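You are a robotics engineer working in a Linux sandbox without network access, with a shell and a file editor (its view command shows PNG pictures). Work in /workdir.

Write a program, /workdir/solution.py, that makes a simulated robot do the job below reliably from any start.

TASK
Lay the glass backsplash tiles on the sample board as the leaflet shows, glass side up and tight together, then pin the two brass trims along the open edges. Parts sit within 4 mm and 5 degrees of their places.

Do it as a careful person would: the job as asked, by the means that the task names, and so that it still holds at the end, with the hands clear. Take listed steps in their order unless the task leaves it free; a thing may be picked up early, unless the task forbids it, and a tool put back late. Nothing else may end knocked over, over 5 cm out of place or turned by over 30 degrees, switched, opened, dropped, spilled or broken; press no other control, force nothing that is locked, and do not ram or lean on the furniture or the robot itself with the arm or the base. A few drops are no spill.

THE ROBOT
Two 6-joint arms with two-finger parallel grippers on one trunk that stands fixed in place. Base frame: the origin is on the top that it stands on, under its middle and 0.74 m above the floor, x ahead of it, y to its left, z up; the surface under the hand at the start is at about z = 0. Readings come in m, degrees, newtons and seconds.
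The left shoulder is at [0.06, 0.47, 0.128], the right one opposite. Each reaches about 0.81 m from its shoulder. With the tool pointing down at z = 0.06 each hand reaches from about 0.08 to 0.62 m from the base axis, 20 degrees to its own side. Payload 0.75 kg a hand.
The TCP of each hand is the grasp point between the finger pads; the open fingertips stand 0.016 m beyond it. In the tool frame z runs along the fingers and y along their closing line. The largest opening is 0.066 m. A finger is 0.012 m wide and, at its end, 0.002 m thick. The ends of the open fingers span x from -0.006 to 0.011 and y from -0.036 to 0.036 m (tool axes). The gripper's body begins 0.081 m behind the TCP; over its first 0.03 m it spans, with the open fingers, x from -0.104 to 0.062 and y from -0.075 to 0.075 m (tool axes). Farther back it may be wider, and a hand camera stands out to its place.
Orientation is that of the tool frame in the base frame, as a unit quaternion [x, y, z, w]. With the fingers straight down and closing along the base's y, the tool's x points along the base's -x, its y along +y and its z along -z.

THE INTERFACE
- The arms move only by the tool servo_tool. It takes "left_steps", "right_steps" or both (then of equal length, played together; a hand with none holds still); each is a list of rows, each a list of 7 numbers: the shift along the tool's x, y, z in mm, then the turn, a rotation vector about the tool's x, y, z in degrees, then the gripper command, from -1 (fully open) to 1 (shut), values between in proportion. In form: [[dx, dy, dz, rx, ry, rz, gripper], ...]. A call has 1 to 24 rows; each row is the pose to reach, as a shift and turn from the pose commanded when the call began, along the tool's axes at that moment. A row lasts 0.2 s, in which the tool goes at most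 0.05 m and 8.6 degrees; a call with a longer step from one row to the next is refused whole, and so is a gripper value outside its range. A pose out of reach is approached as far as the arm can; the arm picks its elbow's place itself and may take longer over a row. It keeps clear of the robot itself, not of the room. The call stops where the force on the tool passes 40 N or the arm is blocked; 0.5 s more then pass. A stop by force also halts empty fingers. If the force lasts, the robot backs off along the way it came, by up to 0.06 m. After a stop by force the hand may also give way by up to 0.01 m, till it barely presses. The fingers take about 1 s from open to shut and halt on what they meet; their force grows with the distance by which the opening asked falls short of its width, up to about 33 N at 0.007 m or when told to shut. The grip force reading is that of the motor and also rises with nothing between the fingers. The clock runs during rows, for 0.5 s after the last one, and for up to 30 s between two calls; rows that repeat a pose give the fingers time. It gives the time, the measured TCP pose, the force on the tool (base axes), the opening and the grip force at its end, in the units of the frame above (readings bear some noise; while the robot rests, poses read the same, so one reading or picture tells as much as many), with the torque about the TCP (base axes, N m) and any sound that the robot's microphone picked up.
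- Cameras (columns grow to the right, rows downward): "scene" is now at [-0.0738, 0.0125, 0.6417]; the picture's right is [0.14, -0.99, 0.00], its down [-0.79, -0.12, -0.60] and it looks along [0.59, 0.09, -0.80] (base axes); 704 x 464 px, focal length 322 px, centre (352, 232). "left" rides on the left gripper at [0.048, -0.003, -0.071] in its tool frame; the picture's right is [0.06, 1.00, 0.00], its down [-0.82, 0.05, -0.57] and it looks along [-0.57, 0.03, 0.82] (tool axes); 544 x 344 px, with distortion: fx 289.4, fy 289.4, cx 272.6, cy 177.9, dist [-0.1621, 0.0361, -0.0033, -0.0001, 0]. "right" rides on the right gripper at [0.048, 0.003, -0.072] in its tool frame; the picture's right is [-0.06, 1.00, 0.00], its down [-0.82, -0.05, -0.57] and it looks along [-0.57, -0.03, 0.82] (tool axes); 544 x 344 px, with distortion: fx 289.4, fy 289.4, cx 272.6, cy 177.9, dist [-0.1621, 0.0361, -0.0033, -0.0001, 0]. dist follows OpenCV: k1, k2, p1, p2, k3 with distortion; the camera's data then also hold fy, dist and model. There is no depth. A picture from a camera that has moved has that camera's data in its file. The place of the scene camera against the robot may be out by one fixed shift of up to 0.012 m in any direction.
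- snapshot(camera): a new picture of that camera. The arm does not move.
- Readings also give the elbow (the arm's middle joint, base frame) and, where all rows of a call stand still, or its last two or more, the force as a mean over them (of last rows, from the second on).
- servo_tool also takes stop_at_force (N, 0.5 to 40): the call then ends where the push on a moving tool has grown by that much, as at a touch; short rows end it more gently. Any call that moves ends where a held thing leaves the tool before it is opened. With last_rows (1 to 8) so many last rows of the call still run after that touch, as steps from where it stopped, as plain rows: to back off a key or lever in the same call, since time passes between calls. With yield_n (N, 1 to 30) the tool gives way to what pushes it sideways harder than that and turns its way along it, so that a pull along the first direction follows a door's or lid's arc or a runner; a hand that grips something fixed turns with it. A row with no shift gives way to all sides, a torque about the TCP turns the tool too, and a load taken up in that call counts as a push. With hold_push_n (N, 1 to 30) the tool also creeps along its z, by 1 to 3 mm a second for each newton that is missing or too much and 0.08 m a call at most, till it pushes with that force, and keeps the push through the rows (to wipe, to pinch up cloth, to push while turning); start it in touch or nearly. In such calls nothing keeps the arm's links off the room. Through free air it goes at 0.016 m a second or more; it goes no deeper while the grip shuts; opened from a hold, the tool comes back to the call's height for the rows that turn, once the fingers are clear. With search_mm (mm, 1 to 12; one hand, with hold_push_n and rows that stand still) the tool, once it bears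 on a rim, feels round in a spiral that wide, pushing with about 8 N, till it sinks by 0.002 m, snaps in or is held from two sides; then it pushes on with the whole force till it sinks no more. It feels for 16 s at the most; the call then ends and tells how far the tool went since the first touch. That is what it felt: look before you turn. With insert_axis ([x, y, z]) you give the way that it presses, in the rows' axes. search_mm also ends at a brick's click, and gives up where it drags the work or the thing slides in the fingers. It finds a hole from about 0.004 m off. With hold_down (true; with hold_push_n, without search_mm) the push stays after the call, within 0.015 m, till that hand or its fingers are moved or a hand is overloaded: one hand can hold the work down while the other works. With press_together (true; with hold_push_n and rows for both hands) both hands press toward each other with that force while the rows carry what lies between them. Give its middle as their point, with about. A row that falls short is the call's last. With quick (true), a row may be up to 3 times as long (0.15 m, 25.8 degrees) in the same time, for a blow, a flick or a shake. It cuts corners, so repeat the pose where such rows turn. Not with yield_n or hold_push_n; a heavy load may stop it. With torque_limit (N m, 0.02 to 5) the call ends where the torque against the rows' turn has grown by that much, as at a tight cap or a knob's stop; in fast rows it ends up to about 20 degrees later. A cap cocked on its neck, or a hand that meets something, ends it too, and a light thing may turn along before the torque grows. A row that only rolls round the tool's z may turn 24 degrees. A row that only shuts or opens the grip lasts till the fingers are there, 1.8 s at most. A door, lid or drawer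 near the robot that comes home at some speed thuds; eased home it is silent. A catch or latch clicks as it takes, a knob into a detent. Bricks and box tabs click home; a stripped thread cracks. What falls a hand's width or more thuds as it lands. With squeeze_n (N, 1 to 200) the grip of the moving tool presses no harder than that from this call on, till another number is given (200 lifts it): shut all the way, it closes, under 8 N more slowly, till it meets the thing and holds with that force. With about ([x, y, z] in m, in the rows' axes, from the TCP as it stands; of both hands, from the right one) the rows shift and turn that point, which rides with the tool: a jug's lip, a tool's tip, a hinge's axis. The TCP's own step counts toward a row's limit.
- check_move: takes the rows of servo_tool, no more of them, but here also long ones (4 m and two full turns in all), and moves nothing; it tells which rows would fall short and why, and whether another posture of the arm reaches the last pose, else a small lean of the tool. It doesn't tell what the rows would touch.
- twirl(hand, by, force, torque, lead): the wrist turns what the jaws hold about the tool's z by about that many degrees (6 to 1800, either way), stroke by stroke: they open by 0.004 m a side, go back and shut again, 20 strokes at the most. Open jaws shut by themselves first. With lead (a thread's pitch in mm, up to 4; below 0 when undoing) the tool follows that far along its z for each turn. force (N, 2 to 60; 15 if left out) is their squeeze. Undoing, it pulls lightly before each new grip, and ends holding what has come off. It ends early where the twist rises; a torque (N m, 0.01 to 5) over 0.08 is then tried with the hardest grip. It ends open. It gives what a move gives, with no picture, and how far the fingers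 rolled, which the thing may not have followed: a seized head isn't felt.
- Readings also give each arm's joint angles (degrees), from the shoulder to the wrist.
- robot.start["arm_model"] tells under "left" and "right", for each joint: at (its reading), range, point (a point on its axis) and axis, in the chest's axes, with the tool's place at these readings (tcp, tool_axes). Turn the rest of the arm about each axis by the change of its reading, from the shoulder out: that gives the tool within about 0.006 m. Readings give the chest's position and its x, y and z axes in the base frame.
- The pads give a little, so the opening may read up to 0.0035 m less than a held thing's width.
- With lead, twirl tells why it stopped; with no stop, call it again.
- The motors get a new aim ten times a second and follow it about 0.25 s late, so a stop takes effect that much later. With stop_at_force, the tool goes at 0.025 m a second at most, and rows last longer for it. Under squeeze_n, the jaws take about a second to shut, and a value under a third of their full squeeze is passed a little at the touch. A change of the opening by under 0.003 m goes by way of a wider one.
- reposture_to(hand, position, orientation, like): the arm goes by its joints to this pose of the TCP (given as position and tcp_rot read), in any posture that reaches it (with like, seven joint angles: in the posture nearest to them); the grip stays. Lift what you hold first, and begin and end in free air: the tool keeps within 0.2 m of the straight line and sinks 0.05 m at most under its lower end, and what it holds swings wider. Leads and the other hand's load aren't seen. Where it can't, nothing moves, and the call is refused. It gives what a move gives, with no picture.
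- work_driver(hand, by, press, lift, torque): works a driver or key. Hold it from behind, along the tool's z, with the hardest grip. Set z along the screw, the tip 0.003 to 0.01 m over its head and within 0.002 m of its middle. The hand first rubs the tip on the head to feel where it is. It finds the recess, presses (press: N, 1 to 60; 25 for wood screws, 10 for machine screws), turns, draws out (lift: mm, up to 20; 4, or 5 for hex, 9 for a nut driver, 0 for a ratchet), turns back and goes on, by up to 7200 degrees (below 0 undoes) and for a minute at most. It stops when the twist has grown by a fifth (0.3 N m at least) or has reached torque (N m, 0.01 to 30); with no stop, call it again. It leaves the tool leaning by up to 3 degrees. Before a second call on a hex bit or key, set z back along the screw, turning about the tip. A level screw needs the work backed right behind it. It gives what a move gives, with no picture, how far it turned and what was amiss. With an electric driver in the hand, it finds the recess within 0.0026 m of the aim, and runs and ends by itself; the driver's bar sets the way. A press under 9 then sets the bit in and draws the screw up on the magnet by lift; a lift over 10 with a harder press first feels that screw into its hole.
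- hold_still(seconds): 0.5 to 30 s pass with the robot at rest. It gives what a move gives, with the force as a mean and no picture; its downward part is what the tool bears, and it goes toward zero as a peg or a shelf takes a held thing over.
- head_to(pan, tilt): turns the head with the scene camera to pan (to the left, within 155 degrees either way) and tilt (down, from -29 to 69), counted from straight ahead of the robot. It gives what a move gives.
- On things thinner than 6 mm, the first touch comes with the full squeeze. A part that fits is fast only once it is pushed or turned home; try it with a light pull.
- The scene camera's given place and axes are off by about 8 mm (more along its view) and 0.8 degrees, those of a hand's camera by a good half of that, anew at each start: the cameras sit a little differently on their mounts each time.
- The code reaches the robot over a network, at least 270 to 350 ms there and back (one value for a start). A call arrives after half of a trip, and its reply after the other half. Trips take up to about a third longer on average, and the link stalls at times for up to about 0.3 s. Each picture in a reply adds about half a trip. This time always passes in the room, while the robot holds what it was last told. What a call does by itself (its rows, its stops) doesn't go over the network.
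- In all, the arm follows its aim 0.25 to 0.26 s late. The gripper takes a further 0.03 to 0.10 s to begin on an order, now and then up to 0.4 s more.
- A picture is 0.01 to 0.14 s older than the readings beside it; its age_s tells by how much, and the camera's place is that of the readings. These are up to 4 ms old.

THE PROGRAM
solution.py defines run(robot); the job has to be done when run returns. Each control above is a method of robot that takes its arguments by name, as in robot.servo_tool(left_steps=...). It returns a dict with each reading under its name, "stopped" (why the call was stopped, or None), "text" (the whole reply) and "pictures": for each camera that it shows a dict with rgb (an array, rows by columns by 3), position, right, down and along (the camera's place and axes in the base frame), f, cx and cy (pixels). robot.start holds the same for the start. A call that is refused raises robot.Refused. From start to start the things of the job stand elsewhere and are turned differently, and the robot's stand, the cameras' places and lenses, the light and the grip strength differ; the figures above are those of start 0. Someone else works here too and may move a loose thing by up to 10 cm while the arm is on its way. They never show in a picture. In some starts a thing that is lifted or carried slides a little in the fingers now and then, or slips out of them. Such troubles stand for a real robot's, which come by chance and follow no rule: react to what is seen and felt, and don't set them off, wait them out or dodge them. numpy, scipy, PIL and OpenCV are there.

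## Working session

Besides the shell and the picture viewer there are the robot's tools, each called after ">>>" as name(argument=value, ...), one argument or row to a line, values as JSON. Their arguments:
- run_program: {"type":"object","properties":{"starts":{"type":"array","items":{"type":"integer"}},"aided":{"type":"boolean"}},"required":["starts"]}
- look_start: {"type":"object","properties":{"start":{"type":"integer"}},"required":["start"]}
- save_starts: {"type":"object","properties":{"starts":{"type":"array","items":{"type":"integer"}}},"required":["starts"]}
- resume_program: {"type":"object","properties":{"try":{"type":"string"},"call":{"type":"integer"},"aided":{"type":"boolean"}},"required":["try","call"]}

Start 0 reads:
time_s: 0.0
left_position: [0.3546, 0.3433, 0.2536]
left_tcp_rot: [0.0, 1.0, 0.003, -0.004]
left_contact_force: [0.7, -0.1, 0.4]
left_wrist_torque: [-0.01, 0.02, -0.01]
left_finger_gap: 0.0659
left_finger_force: 0.0
left_joint angles: [23.3, -6.9, 0.0, 93.0, -0.1, 94.4, 23.3]
left_elbow: [0.0811, 0.4611, 0.4321]
right_position: [0.3497, -0.0549, 0.2157]
right_tcp_rot: [-0.001, 1.0, -0.006, -0.004]
right_contact_force: [0.5, 1.4, 0.6]
right_wrist_torque: [0.0, -0.03, 0.0]
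right_finger_gap: 0.0661
right_finger_force: 0.1
right_joint angles: [55.1, 34.4, 0.0, 41.4, 0.1, 105.1, 55.0]
right_elbow: [0.1842, -0.2895, 0.3428]
chest position: [-0.0, 0.0001, 0.1281]
chest axes: [[1.0, 0.0, 0.0], [0.0, 1.0, 0.0], [0.0, 0.0, 1.0]]
head pan, tilt: [8.2, 53.4]
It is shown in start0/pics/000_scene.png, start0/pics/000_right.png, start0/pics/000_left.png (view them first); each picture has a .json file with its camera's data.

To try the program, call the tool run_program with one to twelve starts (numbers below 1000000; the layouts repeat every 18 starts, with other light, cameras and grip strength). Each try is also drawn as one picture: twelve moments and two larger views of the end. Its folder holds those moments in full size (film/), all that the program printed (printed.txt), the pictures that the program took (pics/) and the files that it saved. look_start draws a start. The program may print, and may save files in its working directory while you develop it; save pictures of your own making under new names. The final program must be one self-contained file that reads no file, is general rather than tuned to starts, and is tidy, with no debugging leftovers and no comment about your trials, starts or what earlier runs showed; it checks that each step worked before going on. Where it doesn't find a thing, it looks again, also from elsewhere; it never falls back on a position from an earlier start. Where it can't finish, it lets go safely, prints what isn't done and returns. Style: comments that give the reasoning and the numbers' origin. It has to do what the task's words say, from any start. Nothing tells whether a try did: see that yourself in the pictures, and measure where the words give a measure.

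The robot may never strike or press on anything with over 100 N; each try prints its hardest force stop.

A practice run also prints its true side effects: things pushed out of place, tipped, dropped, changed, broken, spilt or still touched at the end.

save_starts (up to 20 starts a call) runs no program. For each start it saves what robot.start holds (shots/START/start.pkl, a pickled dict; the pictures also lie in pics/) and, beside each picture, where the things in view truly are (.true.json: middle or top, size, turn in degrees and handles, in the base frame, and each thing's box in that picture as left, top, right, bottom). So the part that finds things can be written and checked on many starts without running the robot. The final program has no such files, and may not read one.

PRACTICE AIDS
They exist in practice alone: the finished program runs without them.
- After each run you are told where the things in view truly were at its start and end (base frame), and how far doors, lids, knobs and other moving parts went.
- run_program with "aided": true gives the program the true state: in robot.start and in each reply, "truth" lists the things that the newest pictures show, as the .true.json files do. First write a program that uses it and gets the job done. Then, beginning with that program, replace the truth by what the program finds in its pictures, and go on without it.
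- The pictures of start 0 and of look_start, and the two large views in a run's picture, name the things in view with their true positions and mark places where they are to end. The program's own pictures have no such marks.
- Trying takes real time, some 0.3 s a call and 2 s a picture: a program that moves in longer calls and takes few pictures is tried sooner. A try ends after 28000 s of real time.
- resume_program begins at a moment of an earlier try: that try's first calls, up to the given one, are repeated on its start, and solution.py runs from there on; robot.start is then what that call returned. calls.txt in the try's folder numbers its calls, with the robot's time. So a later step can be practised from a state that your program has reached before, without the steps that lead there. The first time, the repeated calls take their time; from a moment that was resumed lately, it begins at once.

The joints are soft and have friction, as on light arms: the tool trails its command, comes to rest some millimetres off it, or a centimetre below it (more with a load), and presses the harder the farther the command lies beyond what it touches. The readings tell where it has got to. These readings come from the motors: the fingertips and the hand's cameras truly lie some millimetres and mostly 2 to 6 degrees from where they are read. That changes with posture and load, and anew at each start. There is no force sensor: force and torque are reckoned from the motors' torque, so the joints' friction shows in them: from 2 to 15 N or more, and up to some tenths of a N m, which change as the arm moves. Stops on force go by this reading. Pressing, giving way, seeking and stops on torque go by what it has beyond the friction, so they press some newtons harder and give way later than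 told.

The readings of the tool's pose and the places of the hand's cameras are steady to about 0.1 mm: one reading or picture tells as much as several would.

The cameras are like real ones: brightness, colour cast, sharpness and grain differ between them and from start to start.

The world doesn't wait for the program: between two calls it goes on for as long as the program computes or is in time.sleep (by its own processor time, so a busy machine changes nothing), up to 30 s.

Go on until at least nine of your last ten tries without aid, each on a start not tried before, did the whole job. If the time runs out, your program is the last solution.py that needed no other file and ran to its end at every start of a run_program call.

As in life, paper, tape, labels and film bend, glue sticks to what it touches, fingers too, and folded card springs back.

```bash
cd /workdir; ls -laR . | head -50; cat start0/pics/*.json; nproc; free -g; python3 -c "import cv2, numpy, scipy, PIL; print(cv2.__version__, numpy.__version__, scipy.__version__, PIL.__version__)"
```

```text
.:
total 16
drwxr-xr-x  4 agent agent 4096 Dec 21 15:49 .
drwxr-xr-x 22 root  root  4096 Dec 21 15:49 ..
drwxr-xr-x  2 agent agent 4096 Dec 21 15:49 pics
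drwxr-xr-x  3 agent agent 4096 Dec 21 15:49 start0

./pics:
total 8
drwxr-xr-x 2 agent agent 4096 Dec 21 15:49 .
drwxr-xr-x 4 agent agent 4096 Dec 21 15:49 ..

./start0:
total 12
drwxr-xr-x 3 agent agent 4096 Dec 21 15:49 .
drwxr-xr-x 4 agent agent 4096 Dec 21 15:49 ..
drwxr-xr-x 2 agent agent 4096 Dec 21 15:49 pics

./start0/pics:
total 976
drwxr-xr-x 2 agent agent   4096 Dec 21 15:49 .
drwxr-xr-x 3 agent agent   4096 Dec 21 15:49 ..
-rw-r--r-- 1 agent agent    277 Jan  1  1970 000_left.json
-rw-r--r-- 1 agent agent 239687 Jan  1  1970 000_left.png
-rw-r--r-- 1 agent agent    278 Jan  1  1970 000_right.json
-rw-r--r-- 1 agent agent 242704 Jan  1  1970 000_right.png
-rw-r--r-- 1 agent agent    199 Jan  1  1970 000_scene.json
-rw-r--r-- 1 agent agent 488265 Jan  1  1970 000_scene.png
{"position": [0.3061, 0.3401, 0.3242], "right": [-0.0601, 0.9982, 0.0055], "down": [0.8197, 0.0463, 0.5709], "along": [0.5697, 0.0387, -0.821], "f": 289.4, "cx": 272.6, "cy": 177.9, "fy": 289.4, "dist": [-0.1621, 0.0361, -0.0033, -0.0001, 0], "model": "radial", "age_s": 0.115}{"position": [0.3038, -0.0514, 0.2875], "right": [0.0574, 0.9983, -0.0126], "down": [0.8209, -0.04, 0.5697], "along": [0.5682, -0.0431, -0.8217], "f": 289.4, "cx": 272.6, "cy": 177.9, "fy": 289.4, "dist": [-0.1621, 0.0361, -0.0033, -0.0001, 0], "model": "radial", "age_s": 0.13}{"position": [-0.0738, 0.0125, 0.6417], "right": [0.1434, -0.9897, 0.0], "down": [-0.7942, -0.1151, -0.5966], "along": [0.5904, 0.0856, -0.8025], "f": 321.5, "cx": 352.0, "cy": 232.0, "age_s": 0.128}2
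               total        used        free      shared  buff/cache   available
Mem:               3           0           3           0           0           3
Swap:              0           0           0
4.12.0 2.3.5 1.16.1 12.3.0
```

View /workdir/start0/pics/000_scene.png

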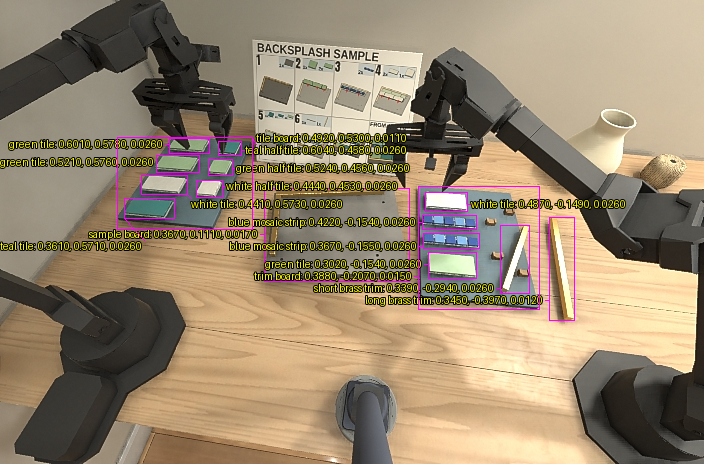

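View /workdir/start0/pics/000_right.png

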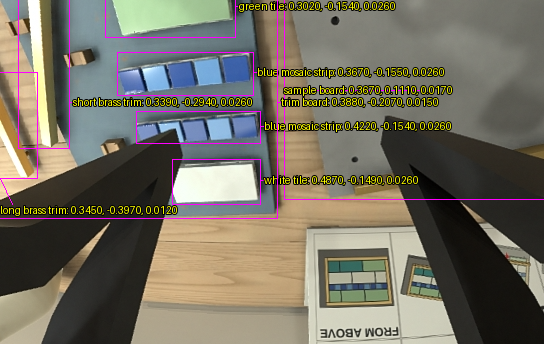

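View /workdir/start0/pics/000_left.png

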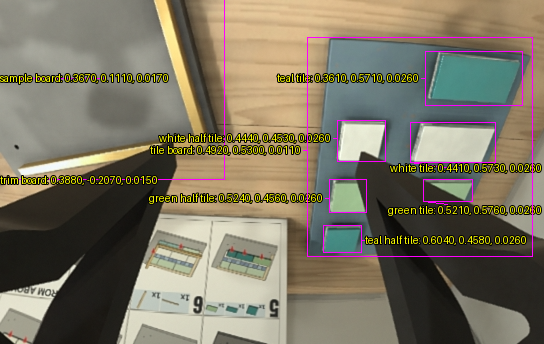

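>>> save_starts(
  starts=[0,1,2,3,4,5,6,7,8,9,10,11,12,13,14,15,16,17],
)

```text
shots/0: start.pkl, pics/000_scene.true.json, pics/000_right.true.json, pics/000_left.true.json
shots/1: start.pkl, pics/000_scene.true.json, pics/000_right.true.json, pics/000_left.true.json
shots/2: start.pkl, pics/000_scene.true.json, pics/000_right.true.json, pics/000_left.true.json
shots/3: start.pkl, pics/000_scene.true.json, pics/000_right.true.json, pics/000_left.true.json
shots/4: start.pkl, pics/000_scene.true.json, pics/000_right.true.json, pics/000_left.true.json
shots/5: start.pkl, pics/000_scene.true.json, pics/000_right.true.json, pics/000_left.true.json
shots/6: start.pkl, pics/000_scene.true.json, pics/000_right.true.json, pics/000_left.true.json
shots/7: start.pkl, pics/000_scene.true.json, pics/000_right.true.json, pics/000_left.true.json
shots/8: start.pkl, pics/000_scene.true.json, pics/000_right.true.json, pics/000_left.true.json
shots/9: start.pkl, pics/000_scene.true.json, pics/000_right.true.json, pics/000_left.true.json
shots/10: start.pkl, pics/000_scene.true.json, pics/000_right.true.json, pics/000_left.true.json
shots/11: start.pkl, pics/000_scene.true.json, pics/000_right.true.json, pics/000_left.true.json
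shots/12: start.pkl, pics/000_scene.true.json, pics/000_right.true.json, pics/000_left.true.json
shots/13: start.pkl, pics/000_scene.true.json, pics/000_right.true.json, pics/000_left.true.json
shots/14: start.pkl, pics/000_scene.true.json, pics/000_right.true.json, pics/000_left.true.json
shots/15: start.pkl, pics/000_scene.true.json, pics/000_right.true.json, pics/000_left.true.json
shots/16: start.pkl, pics/000_scene.true.json, pics/000_right.true.json, pics/000_left.true.json
shots/17: start.pkl, pics/000_scene.true.json, pics/000_right.true.json, pics/000_left.true.json
```

>>> look_start(
  start=1,
)

```text
time_s: 0.0
left_position: [0.3717, 0.4188, 0.2981]
left_tcp_rot: [0.0, 1.0, 0.002, -0.004]
left_contact_force: [0.0, 0.4, 0.6]
left_wrist_torque: [0.0, 0.03, 0.01]
left_finger_gap: 0.066
left_finger_force: 0.1
left_joint angles: [9.4, -6.6, 0.0, 84.1, -0.1, 103.1, 9.3]
left_elbow: [0.0845, 0.4642, 0.4347]
right_position: [0.3957, -0.4697, 0.2047]
right_tcp_rot: [-0.002, 1.0, 0.0, -0.005]
right_contact_force: [0.4, 0.7, -0.6]
right_wrist_torque: [-0.01, -0.02, -0.02]
right_finger_gap: 0.0659
right_finger_force: 0.1
right_joint angles: [0.1, -3.9, 0.0, 99.0, 0.0, 85.5, -0.2]
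right_elbow: [0.0979, -0.4704, 0.4308]
chest position: [0.0002, -0.0, 0.1281]
chest axes: [[1.0, 0.0, 0.0], [0.0, 1.0, 0.0], [0.0, 0.0, 1.0]]
pictures: runs/002_start1/pics/000_scene.png, runs/002_start1/pics/000_right.png, runs/002_start1/pics/000_left.png
```

```bash
cd /workdir; cat shots/0/pics/000_scene.true.json; echo; ls shots/0/pics; python3 -c "
import pickle
d=pickle.load(open('shots/0/start.pkl','rb'))
for k,v in d.items():
    if k!='pictures': print(k, repr(v))
for k,v in d['pictures'].items(): print(k, {a:(b if a!='rgb' else b.shape) for a,b in v.items()})
"
```

```text
{"time_s": 0.0, "things": [{"name": "sample board", "centre": [0.367, 0.111, 0.017], "size": [0.31, 0.245, 0.034], "yaw": -79.0, "tilt": 0, "foot_top_z": [0.0, 0.034], "box": [264, 188, 409, 281]}, {"name": "green tile", "centre": [0.601, 0.578, 0.026], "size": [0.1, 0.05, 0.008], "yaw": -88.0, "tilt": 0, "foot_top_z": [0.022, 0.03], "box": [169, 138, 209, 153]}, {"name": "green tile", "centre": [0.521, 0.576, 0.026], "size": [0.1, 0.05, 0.008], "yaw": -88.0, "tilt": 0, "foot_top_z": [0.022, 0.03], "box": [156, 155, 199, 172]}, {"name": "green half tile", "centre": [0.524, 0.456, 0.026], "size": [0.05, 0.05, 0.008], "yaw": -88.0, "tilt": 0, "foot_top_z": [0.022, 0.03], "box": [208, 159, 232, 175]}, {"name": "blue mosaic strip", "centre": [0.367, -0.155, 0.026], "size": [0.125, 0.025, 0.008], "yaw": -88.0, "tilt": 0, "foot_top_z": [0.022, 0.03], "box": [423, 233, 479, 248]}, {"name": "blue mosaic strip", "centre": [0.422, -0.154, 0.026], "size": [0.125, 0.025, 0.008], "yaw": -88.0, "tilt": 0, "foot_top_z": [0.022, 0.03], "box": [422, 215, 476, 229]}, {"name": "white half tile", "centre": [0.444, 0.453, 0.026], "size": [0.05, 0.05, 0.008], "yaw": -88.0, "tilt": 0, "foot_top_z": [0.022, 0.03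], "box": [196, 180, 222, 197]}, {"name": "white tile", "centre": [0.487, -0.149, 0.026], "size": [0.1, 0.05, 0.008], "yaw": -88.0, "tilt": 0, "foot_top_z": [0.022, 0.03], "box": [425, 192, 467, 211]}, {"name": "white tile", "centre": [0.441, 0.573, 0.026], "size": [0.1, 0.05, 0.008], "yaw": -88.0, "tilt": 0, "foot_top_z": [0.022, 0.03], "box": [141, 175, 187, 194]}, {"name": "green tile", "centre": [0.302, -0.154, 0.026], "size": [0.1, 0.05, 0.008], "yaw": -88.0, "tilt": 0, "foot_top_z": [0.022, 0.03], "box": [428, 252, 476, 278]}, {"name": "teal tile", "centre": [0.361, 0.571, 0.026], "size": [0.1, 0.05, 0.008], "yaw": -88.0, "tilt": 0, "foot_top_z": [0.022, 0.03], "box": [124, 198, 174, 218]}, {"name": "teal half tile", "centre": [0.604, 0.458, 0.026], "size": [0.05, 0.05, 0.008], "yaw": -88.0, "tilt": 0, "foot_top_z": [0.022, 0.03], "box": [218, 141, 241, 155]}, {"name": "short brass trim", "centre": [0.339, -0.294, 0.026], "size": [0.187, 0.012, 0.023], "yaw": -23.0, "tilt": 0, "foot_top_z": [0.014, 0.037], "box": [500, 225, 529, 293]}, {"name": "long brass trim", "centre": [0.345, -0.397, 0.012], "size": [0.262, 0.012, 0.023], "yaw": 174.0, "tilt": 0, "foot_top_z": [0.0, 0.023], "box": [549, 217, 574, 320]}, {"name": "trim board", "centre": [0.388, -0.207, 0.015], "size": [0.24, 0.32, 0.029], "yaw": -88.0, "tilt": 0, "foot_top_z": [0.0, 0.029], "box": [418, 186, 539, 309]}, {"name": "tile board", "centre": [0.492, 0.53, 0.011], "size": [0.24, 0.32, 0.022], "yaw": -88.0, "tilt": 0, "foot_top_z": [0.0, 0.022], "box": [117, 137, 252, 229]}]}
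000_left.json
000_left.png
000_left.true.json
000_right.json
000_right.png
000_right.true.json
000_scene.json
000_scene.png
000_scene.true.json
stopped None
text 'time_s: 0.0\nleft_position: [0.3546, 0.3433, 0.2536]\nleft_tcp_rot: [0.0, 1.0, 0.003, -0.004]\nleft_contact_force: [0.7, -0.1, 0.4]\nleft_wrist_torque: [-0.01, 0.02, -0.01]\nleft_finger_gap: 0.0659\nleft_finger_force: 0.0\nleft_joint angles: [23.3, -6.9, 0.0, 93.0, -0.1, 94.4, 23.3]\nleft_elbow: [0.0811, 0.4611, 0.4321]\nright_position: [0.3497, -0.0549, 0.2157]\nright_tcp_rot: [-0.001, 1.0, -0.006, -0.004]\nright_contact_force: [0.5, 1.4, 0.6]\nright_wrist_torque: [0.0, -0.03, 0.0]\nright_finger_gap: 0.0661\nright_finger_force: 0.1\nright_joint angles: [55.1, 34.4, 0.0, 41.4, 0.1, 105.1, 55.0]\nright_elbow: [0.1842, -0.2895, 0.3428]\nchest position: [-0.0, 0.0001, 0.1281]\nchest axes: [[1.0, 0.0, 0.0], [0.0, 1.0, 0.0], [0.0, 0.0, 1.0]]\nhead pan, tilt: [8.2, 53.4]'
time_s 0.0
left_position [0.3546, 0.3433, 0.2536]
left_tcp_rot [0.0, 1.0, 0.003, -0.004]
left_contact_force [0.7, -0.1, 0.4]
left_wrist_torque [-0.01, 0.02, -0.01]
left_finger_gap 0.0659
left_finger_force 0.0
left_joint angles [23.3, -6.9, 0.0, 93.0, -0.1, 94.4, 23.3]
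left_elbow [0.0811, 0.4611, 0.4321]
right_position [0.3497, -0.0549, 0.2157]
right_tcp_rot [-0.001, 1.0, -0.006, -0.004]
right_contact_force [0.5, 1.4, 0.6]
right_wrist_torque [0.0, -0.03, 0.0]
right_finger_gap 0.0661
right_finger_force 0.1
right_joint angles [55.1, 34.4, 0.0, 41.4, 0.1, 105.1, 55.0]
right_elbow [0.1842, -0.2895, 0.3428]
chest position [-0.0, 0.0001, 0.1281]
chest axes [[1.0, 0.0, 0.0], [0.0, 1.0, 0.0], [0.0, 0.0, 1.0]]
head pan, tilt [8.2, 53.4]
arm_model {'left': {'at': [23.34, -6.9, 0.0, 93.04, -0.09, 94.4, 23.25], 'range': [[-175.0, 175.0], [-104.0, 70.0], [0.0, 0.0], [2.0, 178.0], [-175.0, 175.0], [-105.0, 126.0], [-175.0, 175.0]], 'point': [[0.06, 0.47, -0.048], [0.06, 0.47, 0.0], [0.06, 0.47, 0.0], [0.0812, 0.4608, 0.305], [0.2644, 0.3818, 0.3185], [0.356, 0.3423, 0.3252], [0.3552, 0.3428, 0.2205]], 'axis': [[0.0, 0.0, -1.0], [0.3961, 0.9182, 0.0], [0.0, 0.0, 0.0], [0.3961, 0.9182, 0.0], [-0.9161, 0.3952, -0.0673], [0.396, 0.9182, 0.0015], [0.008, -0.0051, 1.0]], 'slides': [False, False, False, False, False, False, False], 'tcp': [0.3545, 0.3433, 0.1255], 'tool_axes': [[-1.0, 0.0005, 0.0072], [0.0005, 1.0, 0.0051], [-0.0072, 0.0051, -1.0]]}, 'right': {'at': [55.07, 34.37, 0.0, 41.44, 0.05, 105.09, 54.96], 'range': [[-175.0, 175.0], [-104.0, 70.0], [0.0, 0.0], [2.0, 178.0], [-175.0, 175.0], [-105.0, 126.0], [-175.0, 175.0]], 'point': [[0.06, -0.47, -0.048], [0.06, -0.47, 0.0], [0.06, -0.47, 0.0], [0.1851, -0.2908, 0.214], [0.2962, -0.1319, 0.263], [0.3517, -0.0524, 0.2875], [0.3507, -0.0537, 0.1828]], 'axis': [[0.0, 0.0, 1.0], [-0.8198, 0.5726, 0.0], [0.0, 0.0, 0.0], [-0.8198, 0.5726, 0.0], [0.5552, 0.7948, 0.2451], [-0.82, 0.5724, 0.0009], [-0.0098, -0.0124, -0.9999]], 'slides': [False, False, False, False, False, False, False], 'tcp': [0.3498, -0.0549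, 0.0878], 'tool_axes': [[-1.0, -0.0013, 0.009], [-0.0014, 0.9999, -0.0124], [-0.009, -0.0124, -0.9999]]}}
scene {'position': array([-0.0738,  0.0125,  0.6417]), 'right': array([ 0.1434, -0.9897,  0.    ]), 'down': array([-0.7942, -0.1151, -0.5966]), 'along': array([ 0.5904,  0.0856, -0.8025]), 'f': 321.5, 'cx': 352.0, 'cy': 232.0, 'age_s': 0.128, 'rgb': (464, 704, 3)}
right {'position': array([ 0.3038, -0.0514,  0.2875]), 'right': array([ 0.0574,  0.9983, -0.0126]), 'down': array([ 0.8209, -0.04  ,  0.5697]), 'along': array([ 0.5682, -0.0431, -0.8217]), 'f': 289.4, 'cx': 272.6, 'cy': 177.9, 'fy': 289.4, 'dist': array([-1.621e-01,  3.610e-02, -3.300e-03, -1.000e-04,  0.000e+00]), 'model': 'radial', 'age_s': 0.13, 'rgb': (344, 544, 3)}
left {'position': array([0.3061, 0.3401, 0.3242]), 'right': array([-0.0601,  0.9982,  0.0055]), 'down': array([0.8197, 0.0463, 0.5709]), 'along': array([ 0.5697,  0.0387, -0.821 ]), 'f': 289.4, 'cx': 272.6, 'cy': 177.9, 'fy': 289.4, 'dist': array([-1.621e-01,  3.610e-02, -3.300e-03, -1.000e-04,  0.000e+00]), 'model': 'radial', 'age_s': 0.115, 'rgb': (344, 544, 3)}
```

View /workdir/runs/002_start1/pics/000_scene.png

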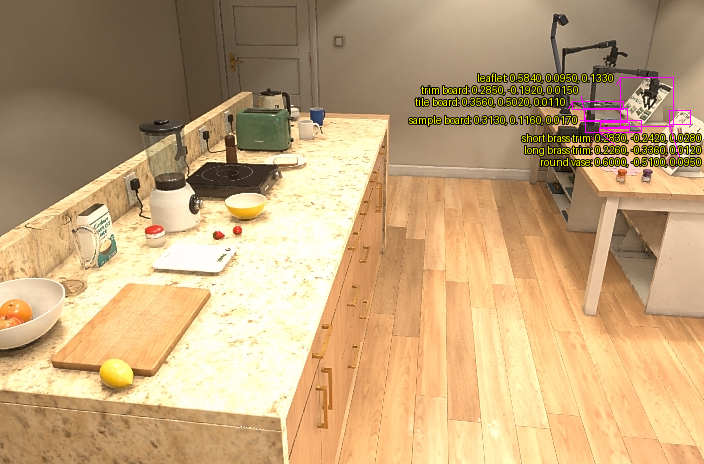

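```bash
cd /workdir; mkdir -p v; python3 -c "
import pickle, cv2, numpy as np, json
ims=[]
for s in range(18):
    d=pickle.load(open(f'shots/{s}/start.pkl','rb'))
    p=d['pictures']
    print(s, list(p.keys()), p['scene']['rgb'].shape, p['scene']['position'], p['scene']['f'], [k for k in d if 'head' in k], d['left_position'], d['right_position'], p['left']['f'], p['left']['rgb'].shape, p['left']['dist'])
    im=cv2.resize(p['scene']['rgb'][:,:,::-1],(640,422))
    cv2.putText(im,str(s),(10,30),0,1,(0,0,255),2)
    ims.append(im)
for k in range(3):
    cv2.imwrite(f'v/sc{k}.png',np.vstack([np.hstack(ims[k*6+j*3:k*6+j*3+3]) for j in range(2)]))
"
```

```text
0 ['scene', 'right', 'left'] (464, 704, 3) [-0.0738  0.0125  0.6417] 321.5 ['head pan, tilt'] [0.3546, 0.3433, 0.2536] [0.3497, -0.0549, 0.2157] 289.4 (344, 544, 3) [-1.621e-01  3.610e-02 -3.300e-03 -1.000e-04  0.000e+00]
1 ['scene', 'right', 'left'] (464, 704, 3) [-0.9559 -4.3093  0.9895] 564.9 [] [0.3717, 0.4188, 0.2981] [0.3957, -0.4697, 0.2047] 289.4 (344, 544, 3) [-1.621e-01  3.610e-02 -3.300e-03 -1.000e-04  0.000e+00]
2 ['scene', 'right', 'left'] (464, 704, 3) [-2.782  -3.5328  0.7704] 625.3 [] [0.3587, 0.2159, 0.2181] [0.3408, -0.0951, 0.2173] 289.4 (344, 544, 3) [-1.621e-01  3.610e-02 -3.300e-03 -1.000e-04  0.000e+00]
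3 ['scene', 'right', 'left'] (464, 704, 3) [-1.0057 -4.2627  1.163 ] 559.2 [] [0.309, 0.1737, 0.245] [0.3461, -0.075, 0.2172] 289.4 (344, 544, 3) [-1.621e-01  3.610e-02 -3.300e-03 -1.000e-04  0.000e+00]
4 ['scene', 'right', 'left'] (464, 704, 3) [-2.7722 -3.9601  1.283 ] 630.5 [] [0.2848, 0.211, 0.2849] [0.3447, -0.0807, 0.2172] 289.4 (344, 544, 3) [-1.621e-01  3.610e-02 -3.300e-03 -1.000e-04  0.000e+00]
5 ['scene', 'right', 'left'] (464, 704, 3) [-2.0751  0.406   1.5657] 322.1 [] [0.3691, 0.2878, 0.2692] [0.2897, -0.0208, 0.2168] 289.4 (344, 544, 3) [-1.621e-01  3.610e-02 -3.300e-03 -1.000e-04  0.000e+00]
6 ['scene', 'right', 'left'] (464, 704, 3) [-2.7503 -4.5901  0.9525] 637.4 [] [0.3016, 0.1864, 0.2466] [0.2865, -0.0446, 0.2475] 289.4 (344, 544, 3) [-1.621e-01  3.610e-02 -3.300e-03 -1.000e-04  0.000e+00]
7 ['scene', 'right', 'left'] (464, 704, 3) [-2.7914 -3.8412  1.3425] 627.5 [] [0.2896, 0.2044, 0.2878] [0.348, -0.0666, 0.2173] 289.4 (344, 544, 3) [-1.621e-01  3.610e-02 -3.300e-03 -1.000e-04  0.000e+00]
8 ['scene', 'right', 'left'] (464, 704, 3) [-2.3772  0.3243  0.8189] 313.7 [] [0.3479, 0.0692, 0.2166] [0.4206, -0.2994, 0.2179] 289.4 (344, 544, 3) [-1.621e-01  3.610e-02 -3.300e-03 -1.000e-04  0.000e+00]
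9 ['scene', 'right', 'left'] (464, 704, 3) [-2.1912  0.4252  0.9261] 310.9 [] [0.3406, 0.0978, 0.2184] [0.301, -0.1868, 0.2827] 289.4 (344, 544, 3) [-1.621e-01  3.610e-02 -3.300e-03 -1.000e-04  0.000e+00]
10 ['scene', 'right', 'left'] (464, 704, 3) [-2.4713 -4.7064  1.3834] 637.4 [] [0.3237, 0.1446, 0.2181] [0.2718, -0.1011, 0.2183] 289.4 (344, 544, 3) [-1.621e-01  3.610e-02 -3.300e-03 -1.000e-04  0.000e+00]
11 ['scene', 'right', 'left'] (464, 704, 3) [-1.6745 -5.042   1.3046] 637.4 [] [0.2992, 0.1903, 0.2697] [0.3348, -0.1128, 0.2184] 289.4 (344, 544, 3) [-1.621e-01  3.610e-02 -3.300e-03 -1.000e-04  0.000e+00]
12 ['scene', 'right', 'left'] (464, 704, 3) [-2.15   -3.9755  0.6971] 637.4 [] [0.3466, 0.2344, 0.2199] [0.35, -0.0511, 0.2171] 289.4 (344, 544, 3) [-1.621e-01  3.610e-02 -3.300e-03 -1.000e-04  0.000e+00]
13 ['scene', 'right', 'left'] (464, 704, 3) [-2.358  -4.2778  1.0081] 637.4 [] [0.3653, 0.2042, 0.2189] [0.3437, -0.0856, 0.2182] 289.4 (344, 544, 3) [-1.621e-01  3.610e-02 -3.300e-03 -1.000e-04  0.000e+00]
14 ['scene', 'right', 'left'] (464, 704, 3) [-2.1428 -4.8533  1.4496] 637.4 [] [0.3483, 0.2322, 0.2422] [0.338, -0.1062, 0.2186] 289.4 (344, 544, 3) [-1.621e-01  3.610e-02 -3.300e-03 -1.000e-04  0.000e+00]
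15 ['scene', 'right', 'left'] (464, 704, 3) [-2.0384  0.4389  1.5068] 322.4 [] [0.28, 0.2178, 0.3229] [0.3462, -0.073, 0.2168] 289.4 (344, 544, 3) [-1.621e-01  3.610e-02 -3.300e-03 -1.000e-04  0.000e+00]
16 ['scene', 'right', 'left'] (464, 704, 3) [-1.7173  0.6154  1.4591] 310.3 [] [0.3125, 0.2786, 0.2964] [0.397, -0.4697, 0.2917] 289.4 (344, 544, 3) [-1.621e-01  3.610e-02 -3.300e-03 -1.000e-04  0.000e+00]
17 ['scene', 'right', 'left'] (464, 704, 3) [-2.1117  0.2914  1.5872] 326.8 [] [0.3512, 0.2281, 0.2195] [0.3438, -0.0856, 0.2171] 289.4 (344, 544, 3) [-1.621e-01  3.610e-02 -3.300e-03 -1.000e-04  0.000e+00]
```

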